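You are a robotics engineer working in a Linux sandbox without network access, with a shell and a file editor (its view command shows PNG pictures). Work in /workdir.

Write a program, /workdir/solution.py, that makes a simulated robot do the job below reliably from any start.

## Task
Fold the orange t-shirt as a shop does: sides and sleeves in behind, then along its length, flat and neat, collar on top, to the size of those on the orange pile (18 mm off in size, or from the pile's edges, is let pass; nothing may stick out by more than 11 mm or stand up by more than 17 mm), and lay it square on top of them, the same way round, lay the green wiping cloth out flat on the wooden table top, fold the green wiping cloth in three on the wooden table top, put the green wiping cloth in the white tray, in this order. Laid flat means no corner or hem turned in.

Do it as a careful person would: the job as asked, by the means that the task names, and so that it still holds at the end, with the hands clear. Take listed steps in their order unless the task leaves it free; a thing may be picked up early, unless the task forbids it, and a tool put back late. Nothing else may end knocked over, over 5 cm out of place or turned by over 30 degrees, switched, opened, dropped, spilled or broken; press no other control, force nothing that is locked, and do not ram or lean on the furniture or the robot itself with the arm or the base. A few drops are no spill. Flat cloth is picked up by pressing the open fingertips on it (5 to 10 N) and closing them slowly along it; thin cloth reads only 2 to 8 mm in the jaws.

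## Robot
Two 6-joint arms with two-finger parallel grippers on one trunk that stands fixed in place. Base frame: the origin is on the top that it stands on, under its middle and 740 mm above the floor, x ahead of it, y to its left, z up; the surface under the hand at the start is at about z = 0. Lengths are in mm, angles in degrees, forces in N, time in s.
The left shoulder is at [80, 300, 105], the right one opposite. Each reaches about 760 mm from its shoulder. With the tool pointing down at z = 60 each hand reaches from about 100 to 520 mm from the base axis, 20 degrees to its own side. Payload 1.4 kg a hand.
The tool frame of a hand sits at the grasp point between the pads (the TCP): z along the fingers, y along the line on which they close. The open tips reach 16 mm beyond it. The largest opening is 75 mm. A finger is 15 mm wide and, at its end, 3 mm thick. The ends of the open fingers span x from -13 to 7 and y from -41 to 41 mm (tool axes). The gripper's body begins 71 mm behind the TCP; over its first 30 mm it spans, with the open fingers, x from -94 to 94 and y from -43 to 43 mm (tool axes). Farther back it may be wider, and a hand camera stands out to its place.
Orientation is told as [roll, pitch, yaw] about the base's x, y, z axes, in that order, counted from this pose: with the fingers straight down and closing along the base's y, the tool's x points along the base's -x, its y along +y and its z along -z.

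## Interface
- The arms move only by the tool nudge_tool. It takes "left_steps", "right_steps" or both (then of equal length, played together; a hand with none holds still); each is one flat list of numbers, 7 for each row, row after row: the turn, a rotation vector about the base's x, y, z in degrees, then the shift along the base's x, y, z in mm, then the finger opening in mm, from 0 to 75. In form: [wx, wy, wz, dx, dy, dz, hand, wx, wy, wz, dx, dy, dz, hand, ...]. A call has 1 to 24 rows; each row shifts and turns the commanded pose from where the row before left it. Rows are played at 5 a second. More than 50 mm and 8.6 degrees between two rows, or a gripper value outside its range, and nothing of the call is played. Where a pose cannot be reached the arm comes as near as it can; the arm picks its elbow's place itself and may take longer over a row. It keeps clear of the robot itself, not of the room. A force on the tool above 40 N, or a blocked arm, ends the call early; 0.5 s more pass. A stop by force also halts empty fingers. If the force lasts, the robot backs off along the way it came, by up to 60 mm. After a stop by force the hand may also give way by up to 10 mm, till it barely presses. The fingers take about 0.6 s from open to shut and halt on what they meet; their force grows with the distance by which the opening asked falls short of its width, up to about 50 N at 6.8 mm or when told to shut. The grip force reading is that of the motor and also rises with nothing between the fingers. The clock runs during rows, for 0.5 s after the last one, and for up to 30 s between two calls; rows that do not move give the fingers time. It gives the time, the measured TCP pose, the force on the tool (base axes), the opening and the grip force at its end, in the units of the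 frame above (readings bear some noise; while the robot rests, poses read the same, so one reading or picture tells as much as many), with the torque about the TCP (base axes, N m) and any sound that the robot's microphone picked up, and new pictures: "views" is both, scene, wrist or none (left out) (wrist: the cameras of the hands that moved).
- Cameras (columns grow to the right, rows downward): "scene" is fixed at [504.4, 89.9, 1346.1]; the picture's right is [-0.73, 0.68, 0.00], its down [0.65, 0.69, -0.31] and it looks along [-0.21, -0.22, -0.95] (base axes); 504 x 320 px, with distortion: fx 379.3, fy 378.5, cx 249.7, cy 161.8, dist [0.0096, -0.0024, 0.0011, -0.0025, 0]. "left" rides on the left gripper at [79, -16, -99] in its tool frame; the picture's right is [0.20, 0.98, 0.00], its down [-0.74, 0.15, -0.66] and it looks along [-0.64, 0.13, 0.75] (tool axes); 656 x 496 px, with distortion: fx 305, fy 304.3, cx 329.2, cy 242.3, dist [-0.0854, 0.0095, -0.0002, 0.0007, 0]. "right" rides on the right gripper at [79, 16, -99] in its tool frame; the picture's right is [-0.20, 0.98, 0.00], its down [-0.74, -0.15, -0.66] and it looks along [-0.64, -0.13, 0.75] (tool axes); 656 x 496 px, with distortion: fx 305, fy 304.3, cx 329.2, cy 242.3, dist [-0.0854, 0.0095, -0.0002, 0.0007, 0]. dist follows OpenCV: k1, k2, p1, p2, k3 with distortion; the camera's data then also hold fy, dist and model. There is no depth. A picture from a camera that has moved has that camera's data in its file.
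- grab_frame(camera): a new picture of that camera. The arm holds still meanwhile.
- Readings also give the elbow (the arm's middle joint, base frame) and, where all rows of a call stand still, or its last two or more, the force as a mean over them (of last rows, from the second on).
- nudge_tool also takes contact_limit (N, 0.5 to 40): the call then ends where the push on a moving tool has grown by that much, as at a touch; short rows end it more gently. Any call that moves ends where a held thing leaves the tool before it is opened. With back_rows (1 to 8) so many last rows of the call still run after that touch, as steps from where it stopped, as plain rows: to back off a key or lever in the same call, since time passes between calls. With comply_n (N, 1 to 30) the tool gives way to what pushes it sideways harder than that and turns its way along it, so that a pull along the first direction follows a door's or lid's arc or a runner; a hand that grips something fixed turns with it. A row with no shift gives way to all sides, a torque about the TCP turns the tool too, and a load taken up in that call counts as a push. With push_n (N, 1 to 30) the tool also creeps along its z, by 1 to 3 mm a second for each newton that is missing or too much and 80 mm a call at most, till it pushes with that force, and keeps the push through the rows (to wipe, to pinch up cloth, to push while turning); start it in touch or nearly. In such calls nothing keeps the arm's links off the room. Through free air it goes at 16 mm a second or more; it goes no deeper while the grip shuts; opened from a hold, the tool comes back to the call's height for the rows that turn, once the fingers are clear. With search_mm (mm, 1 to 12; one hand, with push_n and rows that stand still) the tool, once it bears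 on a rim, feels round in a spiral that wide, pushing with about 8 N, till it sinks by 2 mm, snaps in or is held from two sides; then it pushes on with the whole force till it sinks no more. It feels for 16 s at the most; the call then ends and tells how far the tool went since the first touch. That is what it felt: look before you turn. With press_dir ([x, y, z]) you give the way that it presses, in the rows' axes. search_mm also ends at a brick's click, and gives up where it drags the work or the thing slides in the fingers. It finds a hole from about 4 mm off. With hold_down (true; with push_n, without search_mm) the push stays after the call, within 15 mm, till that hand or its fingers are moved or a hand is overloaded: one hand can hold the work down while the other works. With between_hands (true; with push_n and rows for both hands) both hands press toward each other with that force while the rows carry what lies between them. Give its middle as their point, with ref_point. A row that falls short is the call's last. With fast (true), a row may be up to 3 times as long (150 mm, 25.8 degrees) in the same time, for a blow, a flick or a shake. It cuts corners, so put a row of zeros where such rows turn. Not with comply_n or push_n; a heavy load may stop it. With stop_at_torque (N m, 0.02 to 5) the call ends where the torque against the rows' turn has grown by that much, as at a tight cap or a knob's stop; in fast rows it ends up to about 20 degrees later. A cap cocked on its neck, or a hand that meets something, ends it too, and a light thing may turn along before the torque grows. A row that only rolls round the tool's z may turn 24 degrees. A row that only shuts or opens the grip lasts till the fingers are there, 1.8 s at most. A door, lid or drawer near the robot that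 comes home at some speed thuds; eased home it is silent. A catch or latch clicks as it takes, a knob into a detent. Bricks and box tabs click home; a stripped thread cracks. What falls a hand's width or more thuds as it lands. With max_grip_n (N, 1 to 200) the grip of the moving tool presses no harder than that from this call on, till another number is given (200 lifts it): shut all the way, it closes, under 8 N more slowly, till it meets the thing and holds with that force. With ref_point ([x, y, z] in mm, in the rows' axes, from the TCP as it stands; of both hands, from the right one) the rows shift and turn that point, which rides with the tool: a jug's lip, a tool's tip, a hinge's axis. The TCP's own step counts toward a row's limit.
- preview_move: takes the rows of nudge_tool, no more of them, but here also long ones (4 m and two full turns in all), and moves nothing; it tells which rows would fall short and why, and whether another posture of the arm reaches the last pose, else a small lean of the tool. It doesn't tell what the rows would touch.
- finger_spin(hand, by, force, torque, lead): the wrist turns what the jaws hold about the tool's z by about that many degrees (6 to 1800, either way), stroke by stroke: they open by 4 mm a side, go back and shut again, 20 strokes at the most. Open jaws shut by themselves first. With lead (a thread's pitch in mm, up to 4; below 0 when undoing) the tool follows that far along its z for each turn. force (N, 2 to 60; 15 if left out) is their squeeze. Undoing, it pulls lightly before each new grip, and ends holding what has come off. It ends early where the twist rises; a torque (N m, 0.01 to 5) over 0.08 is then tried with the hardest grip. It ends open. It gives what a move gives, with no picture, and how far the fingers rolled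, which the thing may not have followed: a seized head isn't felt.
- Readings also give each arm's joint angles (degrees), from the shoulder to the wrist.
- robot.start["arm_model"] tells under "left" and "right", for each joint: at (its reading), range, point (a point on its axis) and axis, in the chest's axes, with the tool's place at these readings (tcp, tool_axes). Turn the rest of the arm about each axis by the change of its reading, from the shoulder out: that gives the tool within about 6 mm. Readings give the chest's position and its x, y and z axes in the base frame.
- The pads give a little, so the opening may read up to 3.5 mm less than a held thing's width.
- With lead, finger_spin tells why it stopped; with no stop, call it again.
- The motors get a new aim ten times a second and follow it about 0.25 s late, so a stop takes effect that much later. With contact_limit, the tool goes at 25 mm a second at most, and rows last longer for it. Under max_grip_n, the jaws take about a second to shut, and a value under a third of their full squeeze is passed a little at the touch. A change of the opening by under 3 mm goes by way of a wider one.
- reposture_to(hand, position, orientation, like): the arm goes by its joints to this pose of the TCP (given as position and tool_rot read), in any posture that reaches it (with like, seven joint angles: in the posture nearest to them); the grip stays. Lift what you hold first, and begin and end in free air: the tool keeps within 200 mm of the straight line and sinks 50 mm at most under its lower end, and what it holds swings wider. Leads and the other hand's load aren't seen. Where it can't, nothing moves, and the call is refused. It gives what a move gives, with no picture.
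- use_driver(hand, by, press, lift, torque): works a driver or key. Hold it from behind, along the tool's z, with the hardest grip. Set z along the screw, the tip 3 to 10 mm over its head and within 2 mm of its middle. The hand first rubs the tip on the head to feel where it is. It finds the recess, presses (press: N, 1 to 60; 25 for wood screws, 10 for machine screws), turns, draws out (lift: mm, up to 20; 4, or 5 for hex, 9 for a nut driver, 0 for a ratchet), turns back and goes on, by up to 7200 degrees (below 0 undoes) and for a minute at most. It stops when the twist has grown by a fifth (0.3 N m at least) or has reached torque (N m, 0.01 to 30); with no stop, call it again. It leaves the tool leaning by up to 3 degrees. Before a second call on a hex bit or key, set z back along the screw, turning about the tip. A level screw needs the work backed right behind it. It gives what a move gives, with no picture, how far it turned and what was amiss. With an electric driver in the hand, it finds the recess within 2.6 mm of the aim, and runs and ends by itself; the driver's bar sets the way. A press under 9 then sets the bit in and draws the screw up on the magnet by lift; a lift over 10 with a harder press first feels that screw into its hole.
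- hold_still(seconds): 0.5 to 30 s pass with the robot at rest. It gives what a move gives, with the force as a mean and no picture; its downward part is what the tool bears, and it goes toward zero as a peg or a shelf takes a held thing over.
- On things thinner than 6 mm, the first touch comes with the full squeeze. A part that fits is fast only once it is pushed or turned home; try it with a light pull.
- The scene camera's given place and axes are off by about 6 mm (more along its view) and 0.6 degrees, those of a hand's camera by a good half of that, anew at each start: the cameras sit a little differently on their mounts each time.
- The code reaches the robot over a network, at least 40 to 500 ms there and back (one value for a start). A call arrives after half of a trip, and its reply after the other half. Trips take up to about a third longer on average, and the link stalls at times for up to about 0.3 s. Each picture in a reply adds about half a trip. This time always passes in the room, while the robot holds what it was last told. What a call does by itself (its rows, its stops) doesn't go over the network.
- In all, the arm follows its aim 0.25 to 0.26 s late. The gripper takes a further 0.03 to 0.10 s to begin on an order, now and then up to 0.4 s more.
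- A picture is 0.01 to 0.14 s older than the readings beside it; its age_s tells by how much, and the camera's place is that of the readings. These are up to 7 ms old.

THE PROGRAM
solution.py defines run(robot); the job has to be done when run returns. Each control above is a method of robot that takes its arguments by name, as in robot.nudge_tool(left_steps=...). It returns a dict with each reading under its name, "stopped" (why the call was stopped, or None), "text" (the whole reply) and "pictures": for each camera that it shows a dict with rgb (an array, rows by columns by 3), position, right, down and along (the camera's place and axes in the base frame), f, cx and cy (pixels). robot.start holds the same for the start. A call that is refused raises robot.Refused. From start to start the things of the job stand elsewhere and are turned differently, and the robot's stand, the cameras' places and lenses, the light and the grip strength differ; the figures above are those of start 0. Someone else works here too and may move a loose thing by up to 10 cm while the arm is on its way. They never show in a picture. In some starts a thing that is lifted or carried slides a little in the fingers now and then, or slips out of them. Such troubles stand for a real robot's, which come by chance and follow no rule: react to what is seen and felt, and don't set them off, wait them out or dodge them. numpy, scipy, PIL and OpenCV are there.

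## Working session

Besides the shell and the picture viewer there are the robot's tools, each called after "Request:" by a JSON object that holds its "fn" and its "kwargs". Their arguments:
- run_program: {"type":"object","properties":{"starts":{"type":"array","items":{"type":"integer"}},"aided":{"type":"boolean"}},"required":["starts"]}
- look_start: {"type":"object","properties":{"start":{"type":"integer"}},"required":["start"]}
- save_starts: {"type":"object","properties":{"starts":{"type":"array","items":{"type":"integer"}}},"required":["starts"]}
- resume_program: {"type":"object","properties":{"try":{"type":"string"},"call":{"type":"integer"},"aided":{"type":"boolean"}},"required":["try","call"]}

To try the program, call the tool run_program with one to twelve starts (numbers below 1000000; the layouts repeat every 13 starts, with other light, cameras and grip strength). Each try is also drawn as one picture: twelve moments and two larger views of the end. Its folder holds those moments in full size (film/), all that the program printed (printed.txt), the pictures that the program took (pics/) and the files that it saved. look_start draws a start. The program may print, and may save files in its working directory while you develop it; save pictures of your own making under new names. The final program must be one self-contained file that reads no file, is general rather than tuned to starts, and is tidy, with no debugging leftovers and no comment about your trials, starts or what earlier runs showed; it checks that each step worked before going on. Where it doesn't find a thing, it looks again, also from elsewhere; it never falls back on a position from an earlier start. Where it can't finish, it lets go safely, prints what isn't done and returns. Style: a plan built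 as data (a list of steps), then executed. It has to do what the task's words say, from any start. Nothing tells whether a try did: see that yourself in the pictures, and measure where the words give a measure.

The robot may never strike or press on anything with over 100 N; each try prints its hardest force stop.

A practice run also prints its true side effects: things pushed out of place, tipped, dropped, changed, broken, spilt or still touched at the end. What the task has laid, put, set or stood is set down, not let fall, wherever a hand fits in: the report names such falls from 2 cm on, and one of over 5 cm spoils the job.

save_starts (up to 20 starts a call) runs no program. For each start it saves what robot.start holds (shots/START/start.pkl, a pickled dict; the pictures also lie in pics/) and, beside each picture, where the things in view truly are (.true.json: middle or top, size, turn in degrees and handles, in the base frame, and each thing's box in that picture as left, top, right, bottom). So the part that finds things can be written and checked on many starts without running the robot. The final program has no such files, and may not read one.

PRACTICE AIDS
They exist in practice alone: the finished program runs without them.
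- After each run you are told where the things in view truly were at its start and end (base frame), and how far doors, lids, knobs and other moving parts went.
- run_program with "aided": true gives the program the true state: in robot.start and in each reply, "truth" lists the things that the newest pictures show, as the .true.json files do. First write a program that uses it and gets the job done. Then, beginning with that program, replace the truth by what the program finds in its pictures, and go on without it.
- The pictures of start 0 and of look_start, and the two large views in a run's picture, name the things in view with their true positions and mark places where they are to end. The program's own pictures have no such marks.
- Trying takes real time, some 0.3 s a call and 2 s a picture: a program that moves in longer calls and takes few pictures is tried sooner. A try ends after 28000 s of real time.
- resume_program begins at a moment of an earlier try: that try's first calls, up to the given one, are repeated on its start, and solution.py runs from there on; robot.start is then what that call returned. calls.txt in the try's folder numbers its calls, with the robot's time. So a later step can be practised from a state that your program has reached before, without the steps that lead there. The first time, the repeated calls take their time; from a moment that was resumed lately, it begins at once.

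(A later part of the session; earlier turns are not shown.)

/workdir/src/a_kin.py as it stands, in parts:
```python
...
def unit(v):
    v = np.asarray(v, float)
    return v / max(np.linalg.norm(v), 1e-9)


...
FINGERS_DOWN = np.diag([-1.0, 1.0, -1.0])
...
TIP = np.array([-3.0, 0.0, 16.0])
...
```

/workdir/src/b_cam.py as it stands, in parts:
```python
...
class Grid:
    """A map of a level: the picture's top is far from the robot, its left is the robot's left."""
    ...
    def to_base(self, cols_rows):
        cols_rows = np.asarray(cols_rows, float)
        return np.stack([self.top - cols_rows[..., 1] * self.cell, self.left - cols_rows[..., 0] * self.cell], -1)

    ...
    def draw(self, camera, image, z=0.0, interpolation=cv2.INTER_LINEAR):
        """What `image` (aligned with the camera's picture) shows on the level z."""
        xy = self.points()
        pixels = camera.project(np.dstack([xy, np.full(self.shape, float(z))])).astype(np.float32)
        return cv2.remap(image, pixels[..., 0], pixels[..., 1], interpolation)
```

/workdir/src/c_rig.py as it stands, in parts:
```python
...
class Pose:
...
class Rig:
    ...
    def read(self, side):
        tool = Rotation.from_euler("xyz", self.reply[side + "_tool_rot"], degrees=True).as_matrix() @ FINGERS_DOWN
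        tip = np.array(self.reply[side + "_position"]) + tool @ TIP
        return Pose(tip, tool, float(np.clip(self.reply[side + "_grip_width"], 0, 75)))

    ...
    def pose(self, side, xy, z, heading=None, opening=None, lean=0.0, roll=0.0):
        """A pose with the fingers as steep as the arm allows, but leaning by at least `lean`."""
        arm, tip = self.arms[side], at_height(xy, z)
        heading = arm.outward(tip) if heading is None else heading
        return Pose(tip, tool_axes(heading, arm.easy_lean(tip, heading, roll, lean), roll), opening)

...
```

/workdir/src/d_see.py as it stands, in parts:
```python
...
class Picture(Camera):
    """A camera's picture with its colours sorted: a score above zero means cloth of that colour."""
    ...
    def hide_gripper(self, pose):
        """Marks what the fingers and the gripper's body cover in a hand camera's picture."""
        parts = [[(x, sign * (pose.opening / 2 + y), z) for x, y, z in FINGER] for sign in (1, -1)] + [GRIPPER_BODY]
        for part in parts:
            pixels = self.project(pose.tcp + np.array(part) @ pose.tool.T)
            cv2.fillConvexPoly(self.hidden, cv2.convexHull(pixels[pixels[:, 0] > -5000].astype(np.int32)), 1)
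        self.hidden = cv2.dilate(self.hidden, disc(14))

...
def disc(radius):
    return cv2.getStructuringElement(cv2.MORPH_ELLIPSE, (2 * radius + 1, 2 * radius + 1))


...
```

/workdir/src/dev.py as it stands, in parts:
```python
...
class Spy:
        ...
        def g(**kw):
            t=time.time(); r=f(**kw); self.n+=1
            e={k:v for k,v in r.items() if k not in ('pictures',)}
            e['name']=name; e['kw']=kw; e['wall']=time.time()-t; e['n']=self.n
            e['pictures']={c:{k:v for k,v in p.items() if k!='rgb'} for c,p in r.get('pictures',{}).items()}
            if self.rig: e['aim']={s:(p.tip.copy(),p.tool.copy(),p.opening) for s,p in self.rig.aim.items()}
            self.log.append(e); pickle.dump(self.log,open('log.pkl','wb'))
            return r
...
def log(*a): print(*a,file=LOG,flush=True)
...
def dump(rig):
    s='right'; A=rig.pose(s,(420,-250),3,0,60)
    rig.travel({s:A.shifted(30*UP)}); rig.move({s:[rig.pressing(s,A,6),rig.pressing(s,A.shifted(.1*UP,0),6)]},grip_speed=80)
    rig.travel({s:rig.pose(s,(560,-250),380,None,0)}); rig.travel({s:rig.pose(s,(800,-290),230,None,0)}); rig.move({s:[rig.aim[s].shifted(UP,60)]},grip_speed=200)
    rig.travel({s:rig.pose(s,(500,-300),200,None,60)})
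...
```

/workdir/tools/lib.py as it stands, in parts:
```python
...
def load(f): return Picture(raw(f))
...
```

View /workdir/v/a.png

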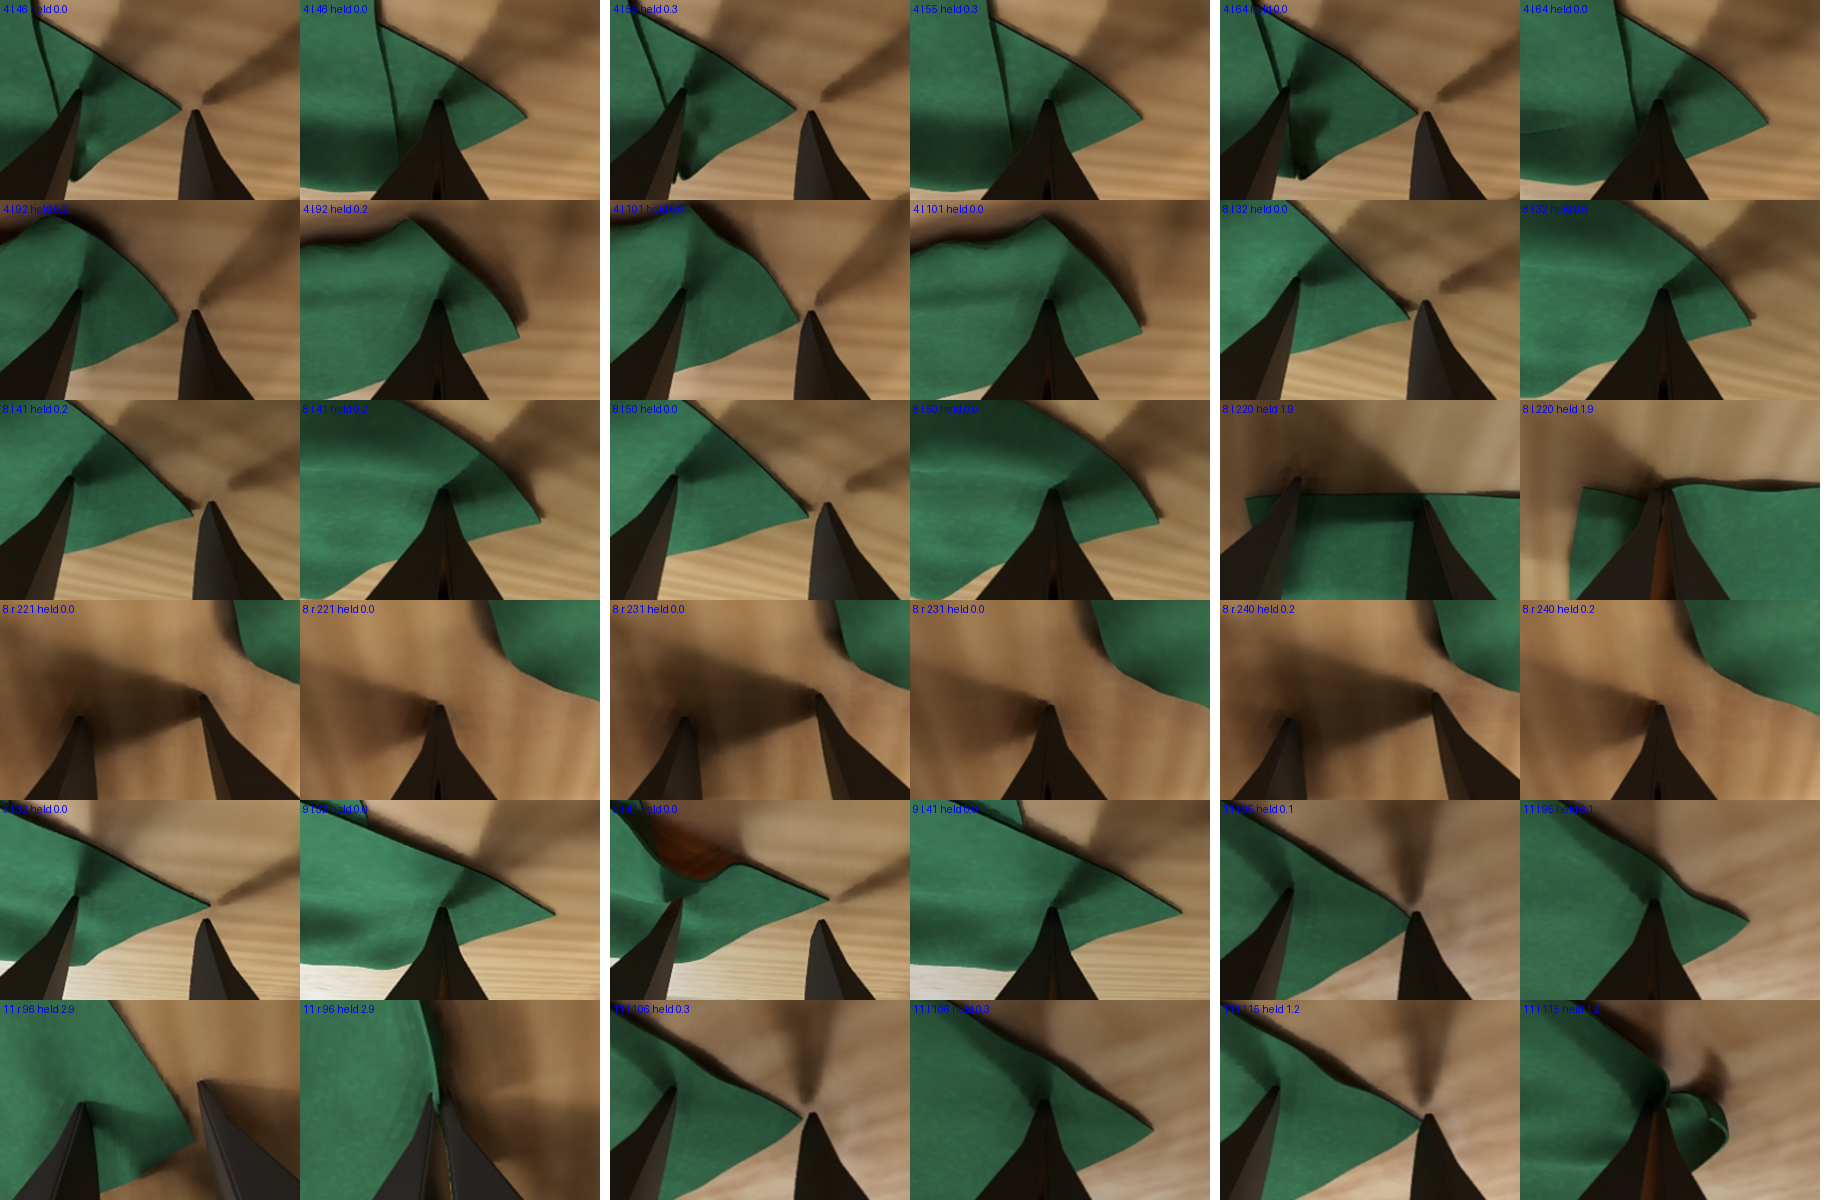

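```bash
cd /workdir; cat > /tmp/pstat2.py <<'E'
import re,sys,glob,pickle,numpy as np
from scipy.spatial.transform import Rotation
FD=np.diag([-1.,1,-1])
def tool(e,s): return Rotation.from_euler('xyz',e[s+'_tool_rot'],degrees=True).as_matrix()@FD
rows=[]
for run in sys.argv[1:]:
  for d in sorted(glob.glob(f'runs/{run}_start*')):
    L=open(d+'/log.txt').read().splitlines(); P=pickle.load(open(d+'/log.pkl','rb'))
    green=any(l.startswith('green') for l in L)
    edge={};st={}
    for l in L:
        if l.startswith('edge'): edge[l.split()[1]]=l
        m=re.match(r" *(\d+) (above|press|shut|held)",l)
        if m:
            st[m[2]]=P[int(m[1])-1]
            if m[2]=='held':
                for s in ('left','right'):
                    if '|'+s[0] not in l: continue
                    e=edge[s]; nrm=np.radians(float(e.split('normal')[1])); n=np.array([np.cos(nrm),np.sin(nrm)])
                    def roll(k):
                        T=tool(st[k],s); return np.degrees(np.arcsin(T[2,1]*np.sign(T[:2,1]@n)))
                    T=tool(st['above'],s); lean=np.degrees(np.arcsin(T[2,0]))
                    out=np.array(st['above'][s+'_position'][:2])-[60,300 if s=='left' else -300]; out/=np.linalg.norm(out)
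                    rows.append((run,d.split('start')[1],int(m[1]),s[0],green,'None' in e.split('head')[0],st['held'][s+'_grip_width'],roll('above'),roll('press'),roll('shut'),lean,out@n,st['press'][s+'_grip_width'],bool(st['shut']['stopped'] or st['press']['stopped'])))
pickle.dump(rows,open('/tmp/rows.pkl','wb'))
for run in sys.argv[1:]:
    for s in 'lr':
        R=sorted([r for r in rows if r[0]==run and r[3]==s and r[4] and not r[5] and not r[13]],key=lambda r:r[8])
        print(run,s,' '.join(f"{r[8]:.1f}{'X' if r[6]<.6 else ''}({r[11]:+.1f})" for r in R))
E
python3 /tmp/pstat2.py 014 016 018
```

```text
014 l -1.4X(-0.9) -1.3X(-0.7) -0.8(-0.8) -0.6(-0.8) -0.3X(+0.1) -0.3X(-0.9) -0.2X(-0.8) 0.1(-0.7) 0.1X(-0.9) 0.3X(-0.9) 0.4X(-0.6) 0.7(-0.7)
014 r -0.8(-1.0) -0.7X(+0.5) -0.6X(+0.3) -0.6(+0.4) -0.6(+0.9) -0.5X(+0.3) -0.4(+0.8) -0.4(+0.7) -0.4(+0.5) -0.3(+0.5) -0.2(+0.4) 0.0X(+0.4) -0.0X(+0.4) 0.1(+0.5) 0.1(-0.2) 0.1(+0.2) 0.2(+0.3) 0.2(-0.3) 0.2(-0.7) 0.2(-1.0) 0.2(+0.5) 0.4(+0.2) 0.4X(-0.9) 0.5X(+0.2) 0.5X(-0.0)
016 l -1.6X(-0.7) -1.5(-0.9) -1.4(+0.0) -1.4(-0.8) -1.2(-0.3) -1.2X(-0.7) -1.2(-0.3) -1.2(-0.2) -1.0X(-0.7) -1.0X(-0.7) -0.7(-0.7) -0.7(-0.2) -0.7(-0.3) -0.5(-0.3) -0.3X(-0.1) -0.2X(-0.7) -0.2(+0.1) -0.1X(-0.8) -0.1(+0.0) -0.0(-0.1) 0.0X(-1.0) 0.1X(-0.8) 0.1X(-0.8) 0.1X(-0.1) 0.1(-0.4) 0.2(-0.5) 0.2(-0.1) 0.2(+0.4) 0.2(-0.5) 0.2(-0.4) 0.2(-0.5) 0.2(-0.1) 0.4X(-1.0) 0.4X(-0.8) 0.4X(-0.8) 0.4X(-0.8) 0.4X(-0.8) 0.4X(-0.7) 0.4X(-0.5) 0.5X(-0.8) 0.5X(-0.8) 0.5(-1.0) 0.6X(-0.5) 0.6(-0.9) 0.7(-0.9) 0.7X(-1.0) 0.9X(-0.7) 1.1(-0.7) 2.1X(-0.7)
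016 r -1.0(+0.9) -0.8(+0.8) -0.7(+0.7) -0.7(+0.8) -0.7(-1.0) -0.7(+1.0) -0.6(+0.7) -0.6(+0.8) -0.6(+1.0) -0.5(+1.0) -0.5(+0.9) -0.4(+0.7) -0.3(+0.5) -0.3(+0.5) -0.2(+0.8) -0.2(-0.7) -0.2X(-0.3) -0.1(+0.6) -0.1(+0.5) -0.1(-0.4) -0.1(+0.3) -0.1(-0.2) -0.1(-0.2) -0.1(-1.0) 0.0(+0.3) -0.0(+0.1) 0.0(+0.3) 0.0(-0.8) 0.1X(-0.6) 0.1(+0.4) 0.2(+0.3) 0.2(-0.4) 0.2(-0.3) 0.2(+0.5) 0.3(-0.3) 0.3X(-0.3) 0.3(-0.1) 0.3(+0.4) 0.4(+0.0) 0.4(-0.5) 0.4(-0.8) 0.5(-0.9) 0.5(-0.3) 0.6(-0.4) 0.7(-0.8) 1.0(+0.7) 1.2(-1.0)
018 l -20.7X(-0.8) -20.2X(-0.7) -20.1X(-0.8) -20.0(-0.5) -18.4(-0.6) -18.2(-0.9) -15.7(-0.5) -15.7(-0.8) -14.8(-0.7) -14.7X(-0.6) -14.1(-0.6) -13.8(-0.5) -13.5(-0.8) -13.0(-0.9) -13.0X(-0.9) -12.6X(-0.9) -10.4(-0.9) -10.4(-0.7) -10.0(-0.7) -9.8(-0.9) -9.8(-0.9) -9.4X(-0.9) -9.3(-0.9) -9.3X(-0.9) -9.1(-0.9) -9.1(-0.3) -9.0X(-0.9) -8.8(-0.8) -8.3(-0.9) -6.9X(+0.0) -6.1(+0.0) -6.0(-0.9) -5.9(-0.4) -5.7(-0.9) -5.5(+0.1) -5.2X(-0.8) -5.1(-0.8) -5.1X(-0.9) -4.6(+0.3) -4.1(-1.0)
018 r -7.3X(+1.0) -7.1(+1.0) -6.9(+0.9) -6.8(+0.5) -6.8X(+0.4) -6.8(+0.0) -6.8(+1.0) -6.8X(+0.4) -6.7(+0.6) -6.6(+0.6) -6.6(-1.0) -6.5(+0.7) -6.5(+0.7) -6.4(-0.8) -6.4(+0.2) -6.4X(+1.0) -6.3(+0.5) -6.3(+0.7) -6.3(+1.0) -6.3(+1.0) -6.3X(-0.2) -6.3(-0.0) -6.3(+0.2) -6.2(+0.4) -6.2X(+0.3) -6.2(-0.1) -6.2(+0.6) -6.2(+0.5) -6.2(+0.1) -6.2(+1.0) -6.2(+0.5) -6.2(-0.1) -6.2(+0.4) -6.2(+1.0) -6.1(+0.7) -6.1(+0.0) -6.1X(+0.5) -6.1(+0.4) -6.1(-0.2) -6.1X(+1.0) -6.0(+0.5) -6.0(+0.1) -6.0(-0.3) -6.0X(+0.3) -5.9(-0.2) -5.9(+0.1) -5.9(+0.2) -5.9(+0.2) -5.9X(+0.3) -5.8(-0.1) -5.8(+0.4) -5.8(-0.1) -5.7(-0.2) -5.7X(+0.0) -5.7(-0.2) -5.7(-1.0) -5.7(+1.0) -5.7X(+1.0) -5.5(-0.2) -5.5X(+0.0) -5.5X(+1.0) -5.4(+0.3) -5.3X(-0.0) -5.3(+0.1) -5.3(+0.6) -5.3(+1.0) -5.2(-0.1) -5.2(-0.3) -5.2(-0.0) -5.1(-0.0) -4.9(+0.3) -4.8(-0.5) -4.4(+0.4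) -4.4X(+0.0) -4.4(+0.0) -4.3(-0.4)
```

```bash
cd /workdir; ls runs/016_start4/pics | head -20 | tr '\n' ' '; ls runs/016_start4/pics | wc -l; head -30 runs/016_start4/calls.txt | cut -c1-100; cat runs/016_start4/pics/$(ls runs/016_start4/pics | grep json | sed -n 5p) | tr -d ' \n' | cut -c1-600; echo; grep -h "^reg" runs/018_start[1235]/log.txt | cut -c1-140 | head -50
```

```text
000_left.json 000_left.png 000_right.json 000_right.png 000_scene.json 000_scene.png 002_scene.json 002_scene.png 004_left.json 004_left.png 005_right.json 005_right.png 017_scene.json 017_scene.png 019_right.json 019_right.png 022_right.json 022_right.png 025_right.json 025_right.png 226
1 1.8 s nudge_tool
2 2.0 s grab_frame
3 4.4 s nudge_tool
4 4.6 s grab_frame
5 4.9 s grab_frame
6 6.7 s nudge_tool
7 8.0 s nudge_tool
8 16.4 s nudge_tool
9 18.3 s nudge_tool
10 19.9 s nudge_tool
11 21.4 s nudge_tool
12 23.1 s nudge_tool
13 24.6 s nudge_tool
14 24.8 s grab_frame
15 27.3 s nudge_tool
16 27.4 s grab_frame
17 28.7 s nudge_tool
18 29.8 s nudge_tool
19 30.0 s grab_frame
20 32.3 s nudge_tool
21 32.5 s grab_frame
22 33.7 s nudge_tool
23 34.8 s nudge_tool
24 36.5 s nudge_tool
25 38.4 s nudge_tool
26 42.3 s nudge_tool
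27 42.5 s grab_frame
28 45.3 s nudge_tool
29 46.8 s nudge_tool
30 47.0 s grab_frame
{"position":[291.6,-58.1,153.5],"right":[-0.1908,0.9804,-0.0493],"down":[0.6095,0.1576,0.777],"along":[0.7695,0.1182,-0.6276],"f":305.0,"cx":329.2,"cy":242.3,"fy":304.3,"dist":[-0.0854,0.0095,-0.0002,0.0007,0],"model":"radial","age_s":0.025}

reg right [366.5 -10.4  52.8] pred [0. 0.] [ 4.5 -4.7 -1.8 -0.2 -0.3  1.5] 1.0
reg right [ 355.8 -489.1   47.9] pred [ 2.9 -3. ] [  1.9 -10.6  -2.8   0.   -0.1   2. ] 1.0
reg left [ 208.7 -180.3   51. ] pred [ 2.9 -5.7] [16.2  8.2 -7.2  1.5  0.2 -0.8] 0.97
reg right [ 274.9 -356.2   49.4] pred [ 3.8 -7.3] [  5.  -10.9  -2.8  -0.7  -0.1   1.4] 0.98
reg right [ 475.3 -177.1   55.3] pred [ 3.6 -6.1] [ 2.7  6.8 -5.1  0.4  0.7 -4.3] 0.6
reg left [410.8 207.6 123.3] pred [12.   9.2] [ 1.8 18.4 -6.5  1.5  0.5 -0.9] 0.56
reg right [448.3  63.5 120.3] pred [4.6 1.8] [ 8.4 -1.9 -0.1  0.2 -1.7  0.1] 0.67
reg left [ 316.  -153.3   62.7] pred [13.4  6.6] [25.4 -1.5 -2.7 -0.3  0.3  2.7] 0.73
reg right [ 376.3 -290.3   53. ] pred [ 4.1 -4.1] [ 7.8 -6.9 -3.3  0.4 -0.6  2.7] 0.69
reg left [ 312.5 -149.4   58.5] pred [20.5  2.2] [23.3 -7.9 -2.7  0.3  0.1  3.6] 0.53
reg right [ 371.7 -287.6   50.5] pred [ 5.6 -5.4] [ 4.3 -7.9 -3.   0.5 -0.7  1.6] 0.7
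reg left [ 313.2 -147.6   55.8] pred [20.5  2.1] [18.9 -9.1 -3.5  1.1  0.   3.5] 0.56
reg right [349.9  -2.8  49.3] pred [0. 0.] [-16.2  19.5   0.   -0.2  -1.   -2.7] 1.0
reg right [ 359.9 -494.3   49.6] pred [-9.5 11.5] [-10.6  -3.7   0.1   0.5  -0.9   0. ] 1.0
reg left [ 212.1 -191.3   52.9] pred [-11.3   7.9] [ 1.4 37.7 -7.2  1.5  0.2  0.4] 0.99
reg right [ 270.  -355.1   49.4] pred [-11.    5.3] [-8.2  1.4  1.   0.5  0.1 -2.5] 1.0
reg right [ 479.4 -170.1   49. ] pred [-12.9  10.9] [-18.3   3.5  -4.2  -0.1  -0.6   0.6] 0.28
reg left [473.5 258.9 121.8] pred [-5.5 34.6] [-11.3  51.1  -4.4   1.1   0.1   1.6] 0.44
reg right [488.1 110.8 113.9] pred [-15.7  22.4] [-13.3  14.8   2.3   3.8  -1.4  -2. ] 0.64
reg left [ 317.4 -146.8   61.5] pred [-1.3 29.8] [ 9.  25.3 -6.8  0.1  1.6  1.2] 0.85
reg right [ 370.6 -271.4   48.9] pred [-9.8  4.5] [-7.2  4.6 -2.5 -0.9 -1.2 -1.1] 0.8
reg right [333.2  -1.2  52.6] pred [0. 0.] [20.7  2.9 -0.5 -0.3 -0.1 -1.3] 0.92
reg right [ 310.6 -485.2   48.9] pred [13.   1.8] [13.5  9.9 -1.1  0.2 -0.1 -0.5] 0.99
reg left [ 179.2 -151.1   52.9] pred [14.7  4.7] [16.5  9.3 -4.6  1.4  0.7 -0.6] 1.0
reg right [ 219.4 -361.9   52.7] pred [15.3  8.5] [15.2 10.8  0.1  0.1  0.4 -2.3] 1.0
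reg right [ 441.9 -197.9   51.3] pred [16.7  5.5] [21.3 19.3 -7.9  0.7  1.4 -6.9] 0.59
reg left [416.1 171.3 119.5] pred [17.4  5.2] [21.2 12.5 -2.   0.6 -1.1  1.9] 0.54
reg right [418.7  18.4 120. ] pred [19.9  2.8] [18.9 -0.5 -3.8 -0.7 -0.7 -1.6] 0.6
reg left [ 327.1 -153.5   63.2] pred [15.6  7.2] [37.4  7.2 -3.6 -0.4 -0.   0.1] 0.53
reg right [ 355.5 -307.1   47.8] pred [15.3  7.4] [31.7  3.3 -3.5  0.3 -0.2  0.8] 0.74
reg left [ 337.6 -152.2   57.7] pred [17.6  6.6] [33.  -0.4 -2.8 -0.5 -0.1  2.2] 0.52
reg right [ 341.3 -301.2   47.4] pred [22.8  6.1] [25.7 -3.2 -0.7  0.2 -0.7  0.8] 0.69
reg right [ 347.8 -297.8   46.2] pred [23.7  3.2] [24.7 -3.3 -0.6  0.4 -0.9  0.4] 0.68
reg left [415.1 175.  119.2] pred [19.2  2.9] [18.9  5.7 -2.3  0.3 -1.3  2. ] 0.58
reg right [416.8  19.9 121.1] pred [20.9  0.1] [21.2 -1.2 -4.7 -0.4  0.1 -2. ] 0.64
reg left [ 313.8 -152.5   60.5] pred [17.5  6.3] [29.4  3.7 -2.9 -0.2 -0.4  1.5] 0.64
reg right [ 345.3 -294.6   49.1] pred [23.7  1.9] [23.6 -0.  -3.  -0.8 -1.5  0.3] 0.73
reg left [ 316.8 -151.8   55.9] pred [24.6  5.1] [28.  -0.2 -2.2 -0.3 -0.5  3.1] 0.73
reg right [ 348.8 -293.7   47.2] pred [23.6  1.5] [22.5 -2.4 -1.5  0.3 -1.   0.4] 0.69
reg left [ 315.  -152.6   56.4] pred [25.3  3.5] [28.6 -1.5 -1.9 -0.3 -0.4  3.5] 0.69
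reg right [ 352.  -292.9   48.8] pred [23.5  0.9] [17.1 -3.4 -0.4  0.5 -1.2 -0.5] 0.61
reg right [378.5  -0.2  49.8] pred [0. 0.] [18.7 -3.8 -3.6 -0.   0.  -0.7] 1.0
reg right [ 362.2 -478.8   50.3] pred [11.8 -2.4] [11.2 13.7 -4.  -0.   0.3 -0.8] 0.99
reg left [ 201.9 -179.9   54.9] pred [12.6  3. ] [20.9 12.8 -7.2  1.8  0.7 -2.4] 0.98
reg right [ 269.6 -374.4   51.8] pred [13.4 10.9] [13.5 14.  -2.5 -1.1  0.6 -2.3] 0.98
reg left [ 204.3 -189.7   56.5] pred [20.1 12.5] [23.5 16.7 -5.9  1.   0.8 -3.3] 1.0
reg right [ 468.2 -189.1   41.7] pred [15.3  3.3] [ 7.4 22.8 -7.9  0.7  1.  -3. ] 0.7
reg left [448.6 205.6 120. ] pred [18.9  9. ] [17.1 19.5 -4.3  2.  -0.6  1.3] 0.51
reg right [481.5  62.  113.2] pred [15.6  2.6] [17.  -1.3 -8.1 -1.6  0.1 -1.5] 0.58
reg left [ 329.5 -133.5   54.5] pred [19.6 13.9] [36.4  6.1 -4.1 -0.1  0.6 -2.3] 0.58
```

```bash
cd /workdir; cat > /tmp/tilt.py <<'E'
import sys,glob,json,pickle,re,numpy as np,cv2
from PIL import Image
S={}; exec(''.join(open('/workdir/src/'+f).read() for f in('a_kin.py','b_cam.py','c_rig.py','d_see.py')),S); globals().update({k:v for k,v in S.items() if not k.startswith('__')})
def load(d):
    P=pickle.load(open(d+'/log.pkl','rb')); fs=sorted(glob.glob(d+'/pics/*.json')); by={}
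    for f in fs:
        j=json.load(open(f)); by[tuple(j['position'])+(round(j.get('age_s',0),3),)]=f
    def pic(n):
        e=P[n-1]; s=e['kw']['camera']; c=dict(e['pictures'][s]); 
        f=min(by,key=lambda k:np.linalg.norm(np.array(k[:3])-c['position'])+abs(k[3]-c.get('age_s',0))); c['rgb']=np.array(Image.open(by[f][:-5]+'.png').convert('RGB'))
        p=Picture(c); tool=Rotation.from_euler('xyz',e[s+'_tool_rot'],degrees=True).as_matrix()@FINGERS_DOWN
        p.pose=Pose(np.array(e[s+'_position'])+tool@TIP,tool,e[s+'_grip_width']); p.hide_gripper(p.pose); return p
    return P,pic
def tilt(a,b):
    c=a.pose.tip[:2]; g=Grid((c[0]-260,c[0]+260),(c[1]-260,c[1]+260),1.0)
    def flat(p):
        L=np.log(p.rgb.astype(np.float32).sum(2)+20); m=cv2.erode((p.wood&(p.hidden==0)).astype(np.uint8),disc(4),borderValue=0)
        L=g.draw(p,L,0); m=cv2.erode(g.draw(p,m,0,cv2.INTER_NEAREST),disc(9))
        H=cv2.GaussianBlur(L,(0,0),1.0)-cv2.GaussianBlur(L,(0,0),4); return np.clip(128+H*2500,0,255).astype(np.uint8),m
    A,ma=flat(a); B,mb=flat(b); m=ma&mb
    pts=cv2.goodFeaturesToTrack(A,400,0.01,9,mask=m,blockSize=15)
    if pts is None or len(pts)<30: return None
    q,st,err=cv2.calcOpticalFlowPyrLK(A,B,pts,None,winSize=(25,25),maxLevel=2)
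    r,st2,_=cv2.calcOpticalFlowPyrLK(B,A,q,None,winSize=(25,25),maxLevel=2)
    ok=(st&st2).ravel().astype(bool)&(np.linalg.norm(r-pts,axis=2).ravel()<.5)
    if ok.sum()<25: return None
    X=[np.column_stack([g.to_base(v[ok,0]),np.zeros(ok.sum())])-p.position for v,p in((pts,a),(q,b))]
    def cast(p,x,rot,sh):
        R=Rotation.from_rotvec(rot,degrees=True).as_matrix(); eye=p.pose.tip+sh+R@(p.position-p.pose.tip); ray=x@R.T
        return (eye+ray*(-eye[2]/ray[:,2:]))[:,:2],np.linalg.norm(x,axis=1)**2/eye[2]/300
    def res(v):
        (x,w),(y,_)=cast(a,X[0],[*v[:2],0],[0,0,-3]),cast(b,X[1],np.array([*v[:2],0])+v[2:5],v[5:8]+[0,0,-3])
        return np.concatenate([((x-y)/(w[:,None]*.5+.1)).ravel(),v[2:5]/1.5,v[5:8]/3])
    f=optimize.least_squares(res,np.zeros(8),loss='cauchy'); 
    sd=np.sqrt(np.diag(np.linalg.inv(f.jac.T@f.jac)))
    return f.x,sd,ok.sum(),np.median(np.abs(f.fun))
if __name__=='__main__':
  rows=[]
  for d in sys.argv[1:]:
    P,pic=load(d); W=[(int(f.split('/')[-1][2:5]),f) for f in sorted(glob.glob(d+'/w_*'))]
    for k,f in W:
        if 'press' not in f: continue
        s=P[k-1]['kw']['camera']; k2=next(j for j,g in W if j>k and 'shut' in g and P[j-1]['kw']['camera']==s)
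        k0=max(j for j in range(1,k) if P[j-1]['kw'].get('camera')==s); held=next(e for e in P[k2:] if e['name']=='nudge_tool')[s+'_grip_width']
        a,b,c=pic(k0),pic(k),pic(k2); out=b.pose.tip[:2]-[60,300 if s=='left' else -300]; r=np.linalg.norm(out); out/=r; ax=np.array([out,[-out[1],out[0]]])
        nrm=unit((b.pose.tip-c.pose.tip)[:2]); T=b.pose.tool; y=T[:,1]*np.sign(T[:2,1]@nrm); txt=f"{d[9:]} {k} {s[0]} r{r:.0f} lean{np.degrees(np.arccos(-T[2,2])):.0f} held{held} out.n{out@nrm:+.1f}"
        for name,(p,q) in (('air',(a,b)),('press',(c,b))):
            t=tilt(p,q)
            if t is None: txt+=f' {name} -'; continue
            v,sd,n,m=t; rot=v[:2]+(v[2:4] if name=='press' else 0); yy=Rotation.from_rotvec([*rot,0],degrees=True).apply(y)
            txt+=f" |{name} side,droop {(ax@rot).round(1)} sd{sd[:2].max():.1f} d{(ax@v[2:4]).round(1)} roll{np.degrees(np.arcsin(yy[2])):+.1f}"
        print(txt,flush=True)
E
python3 /tmp/tilt.py runs/016_start4 runs/016_start11 | cut -c1-190
```

```text
Traceback (most recent call last):
  File "/tmp/tilt.py", line 45, in <module>
    a,b,c=pic(k0),pic(k),pic(k2); out=b.pose.tip[:2]-[60,300 if s=='left' else -300]; r=np.linalg.norm(out); out/=r; ax=np.array([out,[-out[1],out[0]]])
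          ~~~^^^^
  File "/tmp/tilt.py", line 11, in pic
    p=Picture(c); tool=Rotation.from_euler('xyz',e[s+'_tool_rot'],degrees=True).as_matrix()@FINGERS_DOWN
                                                 ~^^^^^^^^^^^^^^^
KeyError: 'right_tool_rot'
```

```bash
cd /workdir; python3 - <<'E'
s=open('/tmp/tilt.py').read()
s=s.replace("p=Picture(c); tool=","p=Picture(c); e=next(x for x in P[:n][::-1] if s+'_tool_rot' in x); tool=")
open('/tmp/tilt.py','w').write(s)
E
python3 /tmp/tilt.py runs/016_start4 runs/016_start11 | cut -c1-190
```

```text
start4 19 r r298 lean1 held3.6 out.n-1.0 air - press -
start4 33 r r334 lean0 held2.0 out.n+0.5 air - |press side,droop [-1.2  8.5] sd4.9 d[-0.7 -0.5] roll-5.9
start4 46 l r486 lean20 held0.0 out.n-0.8 |air side,droop [-4.1 -2.8] sd5.1 d[1.4 1.1] roll-4.6 |press side,droop [10.6 -5.2] sd3.8 d[0.1 0.1] roll+1.5
start4 55 l r486 lean21 held0.3 out.n-0.8 |air side,droop [-0.3 -0.2] sd5.6 d[0.3 0.9] roll+0.1 |press side,droop [13.  -6.2] sd5.7 d[0.2 0.4] roll+2.6
start4 64 l r491 lean21 held0.0 out.n-0.8 |air side,droop [-1.2 -0.6] sd5.6 d[0.6 0.8] roll-0.8 |press side,droop [12.1 -5.6] sd3.1 d[0.1 0.5] roll+2.5
start4 79 r r333 lean1 held1.7 out.n+0.9 |air side,droop [ 1.6 -0.1] sd2.4 d[-0.3  0.5] roll-1.2 |press side,droop [66.3 28.6] sd3823882.4 d[ 0. -0.] roll-48.9
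start4 92 l r466 lean11 held0.2 out.n-0.8 |air side,droop [-4.2  0.8] sd4.2 d[1.2 0.6] roll-1.4 |press side,droop [ 28.8 -38.2] sd6462920.2 d[ 0. -0.] roll-13.3
start4 101 l r471 lean12 held0.0 out.n-0.8 |air side,droop [-0.7  2.6] sd4.8 d[0.3 0.1] roll+2.2 |press side,droop [ 18.4 -51.3] sd21169232.3 d[ 0. -0.] roll-28.3
start4 110 l r474 lean12 held0.0 out.n-0.8 |air side,droop [-1.   2.5] sd5.6 d[0.4 0.1] roll+2.0 |press side,droop [-5.5 -6.5] sd4.4 d[ 0.4 -0.3] roll-8.0
start4 123 r r307 lean0 held2.2 out.n+0.1 |air side,droop [11.2 -3.9] sd3.7 d[-2.4  1.4] roll-10.8 |press side,droop [1.6 7.4] sd1.5 d[0.6 0.1] roll-2.2
start4 136 l r490 lean20 held0.0 out.n-0.8 |air side,droop [0.2 0.6] sd3.9 d[0.3 0.8] roll+0.7 press -
start4 145 l r489 lean21 held0.0 out.n-0.8 |air side,droop [ 0.6 -0. ] sd6.0 d[0.2 0.8] roll+0.7 |press side,droop [ 22.5 -32.9] sd31146977.5 d[-0. -0.] roll-13.4
start4 154 l r490 lean21 held0.0 out.n-0.8 |air side,droop [ 1.5 -2.3] sd7.3 d[-0.3  1.1] roll-1.0 |press side,droop [ 22.6 -33.2] sd6998727.1 d[ 0. -0.] roll-14.1
start4 167 r r328 lean0 held4.4 out.n+0.3 |air side,droop [ 2.2 -2.8] sd3.0 d[-0.2  1. ] roll-1.8 |press side,droop [-5.8  0.2] sd4.0 d[1.2 0.4] roll+5.4
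start4 181 r r346 lean0 held2.7 out.n+0.7 air - |press side,droop [11.3  8.4] sd4.8 d[-1.6  0.1] roll+0.5
start4 194 l r540 lean24 held1.6 out.n-0.2 |air side,droop [-1.7  1. ] sd5.3 d[0.8 0.3] roll-1.8 |press side,droop [-14.  -41.1] sd10440691.1 d[-0.  0.] roll-24.6
start4 217 r r440 lean1 held4.5 out.n+0.7 air - |press side,droop [-5.8 -0.9] sd4.1 d[0.  0.1] roll-3.7
start4 231 r r320 lean0 held3.1 out.n+0.3 |air side,droop [-3.8  0.4] sd2.3 d[1.  0.2] roll-3.5 |press side,droop [-11.6 -18.3] sd3.1 d[0.2 0. ] roll-3.6
start4 245 r r307 lean0 held2.6 out.n+0.4 air - |press side,droop [-55.5 -18.8] sd1039780.8 d[ 0. -0.] roll-35.1
start4 258 l r540 lean33 held2.6 out.n-0.6 air - press -
start4 280 r r500 lean1 held3.8 out.n+1.0 |air side,droop [ 0.5 -3.4] sd2.3 d[0.4 1.1] roll+2.5 |press side,droop [-0.4 10.2] sd2.3 d[0.1 0. ] roll-10.6
start4 294 r r268 lean1 held2.8 out.n+0.2 |air side,droop [-2.9  0.7] sd3.0 d[0.4 0.1] roll-2.5 press -
start4 308 r r332 lean1 held2.5 out.n+0.7 air - |press side,droop [-59.7  39.9] sd6710886.4 d[0. 0.] roll-67.1
start4 321 l r566 lean27 held2.2 out.n-0.1 |air side,droop [-0.6  2.3] sd3.8 d[ 0.4 -0. ] roll-1.0 |press side,droop [ 0.1 -1.1] sd5.2 d[-0.  -0.2] roll-1.3
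start11 19 r r286 lean1 held0.4 out.n-0.1 |air side,droop [-0.7  1.3] sd3.7 d[ 0.1 -0.1] roll+1.3 |press side,droop [10.7 -3.6] sd5.1 d[-0.4 -0.6] roll-11.0
start11 28 r r275 lean1 held1.9 out.n-0.1 |air side,droop [0.6 2.3] sd2.5 d[-0.1 -0. ] roll+0.4 |press side,droop [8.4 0. ] sd2.3 d[-0.  -0.8] roll-7.8
start11 41 l r438 lean1 held1.4 out.n-1.0 |air side,droop [-0.7 -5.5] sd4.0 d[0.3 0.6] roll-5.1 press -
start11 62 l r560 lean35 held0.0 out.n-0.7 air - |press side,droop [  9.  -26.9] sd3517.2 d[-0.  0.] roll-20.6
start11 63 r r525 lean16 held1.9 out.n+0.7 |air side,droop [-0.3  1.3] sd2.4 d[-0.1  0.1] roll+0.3 |press side,droop [56.9  0.8] sd12266830.7 d[ 0. -0.] roll-36.9
start11 73 l r563 lean36 held1.7 out.n-0.5 air - |press side,droop [  9.3 -27.2] sd6996582.7 d[-0. -0.] roll-21.1
start11 95 l r500 lean14 held0.1 out.n+0.0 |air side,droop [1.7 1.1] sd3.2 d[-0.  -0.7] roll+1.5 |press side,droop [-30.6 -44.1] sdnan d[-0. -0.] roll-32.6
start11 96 r r172 lean1 held2.9 out.n-0.4 air - press -
start11 106 l r495 lean15 held0.3 out.n-0.0 |air side,droop [ 0.2 -1. ] sd2.9 d[0.4 0. ] roll+0.2 |press side,droop [-32.1 -44. ] sd12682383.2 d[0. 0.] roll-33.7
start11 115 l r491 lean14 held1.2 out.n-0.0 |air side,droop [ 1.1 -1.1] sd2.6 d[ 0.1 -0. ] roll+0.9 |press side,droop [-32.6 -44.3] sdnan d[-0. -0.] roll-34.1
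start11 136 l r588 lean34 held2.1 out.n-0.2 |air side,droop [-18.1 -40.6] sd11.9 d[ 5.4 14.5] roll-20.8 |press side,droop [-20.1 -25.4] sd11981878.4 d[-0.  0.] roll-22.1
start11 137 r r462 lean1 held2.0 out.n+0.7 |air side,droop [-3.   2.3] sd3.3 d[-0.  -0.2] roll-0.7 |press side,droop [61.4 -1.8] sdnan d[ 0. -0.] roll-31.6
start11 161 l r429 lean3 held1.8 out.n-1.0 air - press -
start11 162 r r251 lean0 held2.5 out.n-0.2 |air side,droop [  5.8 -15.8] sd6.2 d[-1.6  4.7] roll-12.1 |press side,droop [ 37.9 -64.1] sd119419933.1 d[-0. -0.] roll-53.0
start11 186 l r427 lean3 held1.9 out.n-0.5 air - |press side,droop [ 19.5 -53.9] sd115130.0 d[0. 0.] roll-37.9
start11 187 r r173 lean1 held2.3 out.n-1.0 |air side,droop [-2.3  1.8] sd1.4 d[-0. -0.] roll+1.9 |press side,droop [-2.5 11.6] sd3.4 d[ 0. -0.] roll+11.6
start11 210 l r441 lean3 held2.1 out.n-0.1 |air side,droop [ 0.9 -1.4] sd3.4 d[0.3 0.3] roll-1.1 |press side,droop [15.2 -4.4] sd3.8 d[-0.5  0.5] roll-15.4
start11 211 r r192 lean0 held2.7 out.n-0.6 |air side,droop [-0.   1.8] sd3.3 d[-0.4 -0.1] roll+1.5 |press side,droop [-0.1  0.1] sd2.9 d[0.5 0. ] roll+0.1
start11 227 l r555 lean23 held2.3 out.n-0.0 |air side,droop [ 0.7 -1.3] sd3.0 d[ 0.3 -0. ] roll+0.6 |press side,droop [-10.7 -33.4] sd22604.3 d[-0. -0.] roll-10.8
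start11 228 r r466 lean1 held2.3 out.n+1.0 |air side,droop [-1.8  1.3] sd3.7 d[0.1 0.1] roll-2.2 |press side,droop [-7.5  5.2] sd4.9 d[-0.6 -0. ] roll-7.3
start11 250 l r482 lean6 held3.8 out.n+0.2 |air side,droop [ 0.6 -2.1] sd2.1 d[0.5 0.4] roll+1.5 |press side,droop [ 1.9 -2.1] sd1.5 d[-0.   0.2] roll+2.7
start11 251 r r350 lean1 held4.6 out.n+1.0 |air side,droop [-0.3  2. ] sd3.0 d[-0.5 -0.1] roll-2.6 |press side,droop [ 0.2 -1.2] sd1.6 d[-0.3  0.2] roll+0.6/tmp/tilt.py:35: RuntimeWarning: invalid value encountered in sqrt
  sd=np.sqrt(np.diag(np.linalg.inv(f.jac.T@f.jac)))
```

```bash
cd /workdir; python3 - <<'E'
import glob,pickle,re,numpy as np
tot={}
for d in sorted(glob.glob('runs/0*_start*')):
    try: P=pickle.load(open(d+'/log.pkl','rb'))
    except Exception: continue
    try: L=open(d+'/log.txt').read()
    except Exception: L=''
    green='\ngreen' in L
    out=[]
    for i,e in enumerate(P):
        s=e.get('stopped')
        if s and 'left the tool' in s:
            side='left' if '(left' in s else 'right'
            prev=next((x for x in P[:i][::-1] if side+'_grip_width' in x),None)
            out.append(f"{e['n']}{side[0]} w{prev[side+'_grip_width']} z{e[side+'_position'][2]:.0f}")
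    # moved things
    mv={}
    for e in P:
        for t in e.get('truth',[]) or []:
            if t['name'] in('white tray','folded orange t-shirt'):
                k=t['name'][:4]+str(int(t['centre'][2]>22)); c=np.array(t['centre'][:2])
                if k in mv and np.linalg.norm(c-mv[k])>15: out.append(f"MOVED {k} {e['n']} {(c-mv[k]).round()}")
                mv[k]=c
    held=sum(1 for l in L.splitlines() if ' held ' in l[:12])
    tot.setdefault(green,[0,0]); tot[green][0]+=held; tot[green][1]+=1
    if out: print(d[5:],'G' if green else 'S',held,out)
print(tot)
E
```

```text
006_start3 S 0 ['4r w1.6 z49']
008_start4 S 0 ['MOVED fold1 51 [ 29. -13.]', 'MOVED fold0 51 [ 28. -10.]']
009_start11 S 0 ['23r w3.8 z27']
009_start7 S 0 ['23r w4.0 z44']
012_start1 S 0 ['53l w1.7 z37', '88r w1.5 z330']
012_start11 S 0 ['90l w0.4 z218', 'MOVED fold1 66 [-13.  11.]']
012_start4 S 0 ['MOVED fold1 47 [ 23. -54.]', 'MOVED fold1 50 [-17. -17.]', 'MOVED fold0 63 [158. -92.]', 'MOVED fold0 63 [-158.   92.]', 'MOVED fold0 64 [158. -92.]', 'MOVED fold0 64 [-158.   92.]', 'MOVED fold0 65 [158. -92.]', 'MOVED fold0 65 [-158.   92.]', 'MOVED fold0 66 [153. -64.]', 'MOVED fold0 66 [-163.   71.]', 'MOVED fold0 69 [163. -71.]', 'MOVED fold0 70 [-163.   71.]', 'MOVED fold0 70 [163. -71.]', 'MOVED fold0 71 [-163.   71.]', 'MOVED fold0 71 [163. -71.]', 'MOVED fold0 72 [-163.   71.]', 'MOVED fold0 72 [163. -71.]', 'MOVED fold0 73 [-163.   71.]', 'MOVED fold0 73 [163. -71.]', 'MOVED fold0 74 [-163.   71.]', 'MOVED fold0 74 [163. -71.]', 'MOVED fold0 75 [-163.   71.]', 'MOVED fold0 76 [163. -71.]', 'MOVED fold0 76 [-163.   71.]', 'MOVED fold0 77 [163. -71.]', 'MOVED fold0 77 [-163.   71.]', 'MOVED fold0 78 [163. -71.]', 'MOVED fold0 78 [-163.   71.]', 'MOVED fold0 81 [163. -71.]', 'MOVED fold0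 82 [-163.   71.]', 'MOVED fold0 82 [163. -71.]', 'MOVED fold0 83 [-163.   71.]', 'MOVED fold0 83 [163. -71.]', 'MOVED fold0 84 [-163.   71.]', 'MOVED fold0 84 [163. -71.]', 'MOVED fold0 85 [-163.   71.]', 'MOVED fold0 85 [163. -71.]', 'MOVED fold0 86 [-163.   71.]', 'MOVED fold0 86 [163. -71.]', 'MOVED fold0 87 [-163.   69.]', 'MOVED fold0 87 [164. -69.]', 'MOVED fold0 88 [-164.   69.]', 'MOVED fold0 88 [164. -69.]', 'MOVED fold0 89 [-164.   69.]', 'MOVED fold0 89 [164. -69.]', 'MOVED fold0 90 [-164.   69.]', 'MOVED fold0 90 [164. -69.]', 'MOVED fold0 91 [-164.   69.]', 'MOVED fold0 91 [164. -69.]', 'MOVED fold0 92 [-164.   69.]', 'MOVED fold0 92 [164. -69.]', 'MOVED fold0 93 [-164.   69.]', 'MOVED fold0 93 [164. -69.]', 'MOVED fold0 96 [-164.   69.]', 'MOVED fold0 97 [164. -69.]', 'MOVED fold0 97 [-164.   69.]', 'MOVED fold0 98 [164. -69.]', 'MOVED fold0 98 [-164.   69.]', 'MOVED fold0 99 [164. -69.]', 'MOVED fold0 99 [-164.   69.]', 'MOVED fold0 101 [164. -69.]', 'MOVED fold0 102 [-164.   69.]', 'MOVED fold0 102 [164. -69.]', 'MOVED fold0 103 [-164.   69.]', 'MOVED fold0 103 [164. -69.]', 'MOVED fold0 104 [-164.   69.]']
012_start9 S 0 ['MOVED fold1 81 [ 10. -26.]', 'MOVED fold1 87 [ -6. -20.]', 'MOVED fold1 90 [42.  2.]']
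013_start0 G 5 ['27r w0.3 z27']
013_start4 G 7 ['42r w0.8 z25']
013_start5 S 5 ['MOVED fold1 63 [-1. 19.]']
014_start8 G 8 ['123r w0.0 z24']
016_start5 S 8 ['MOVED fold1 66 [ 0. 20.]']
018_start0 G 23 ['295l w0.9 z102']
018_start11 G 19 ['31l w0.0 z29']
018_start4 G 26 ['184r w2.3 z288', 'MOVED whit1 194 [-18.  -1.]', 'MOVED whit1 195 [ 184. -295.]', 'MOVED whit0 196 [ 132. -322.]']
018_start6 G 20 ['71l w2.0 z397', '216r w1.3 z20']
018_start8 G 18 ['46r w1.6 z22']
{False: [132, 79], True: [284, 24]}
```

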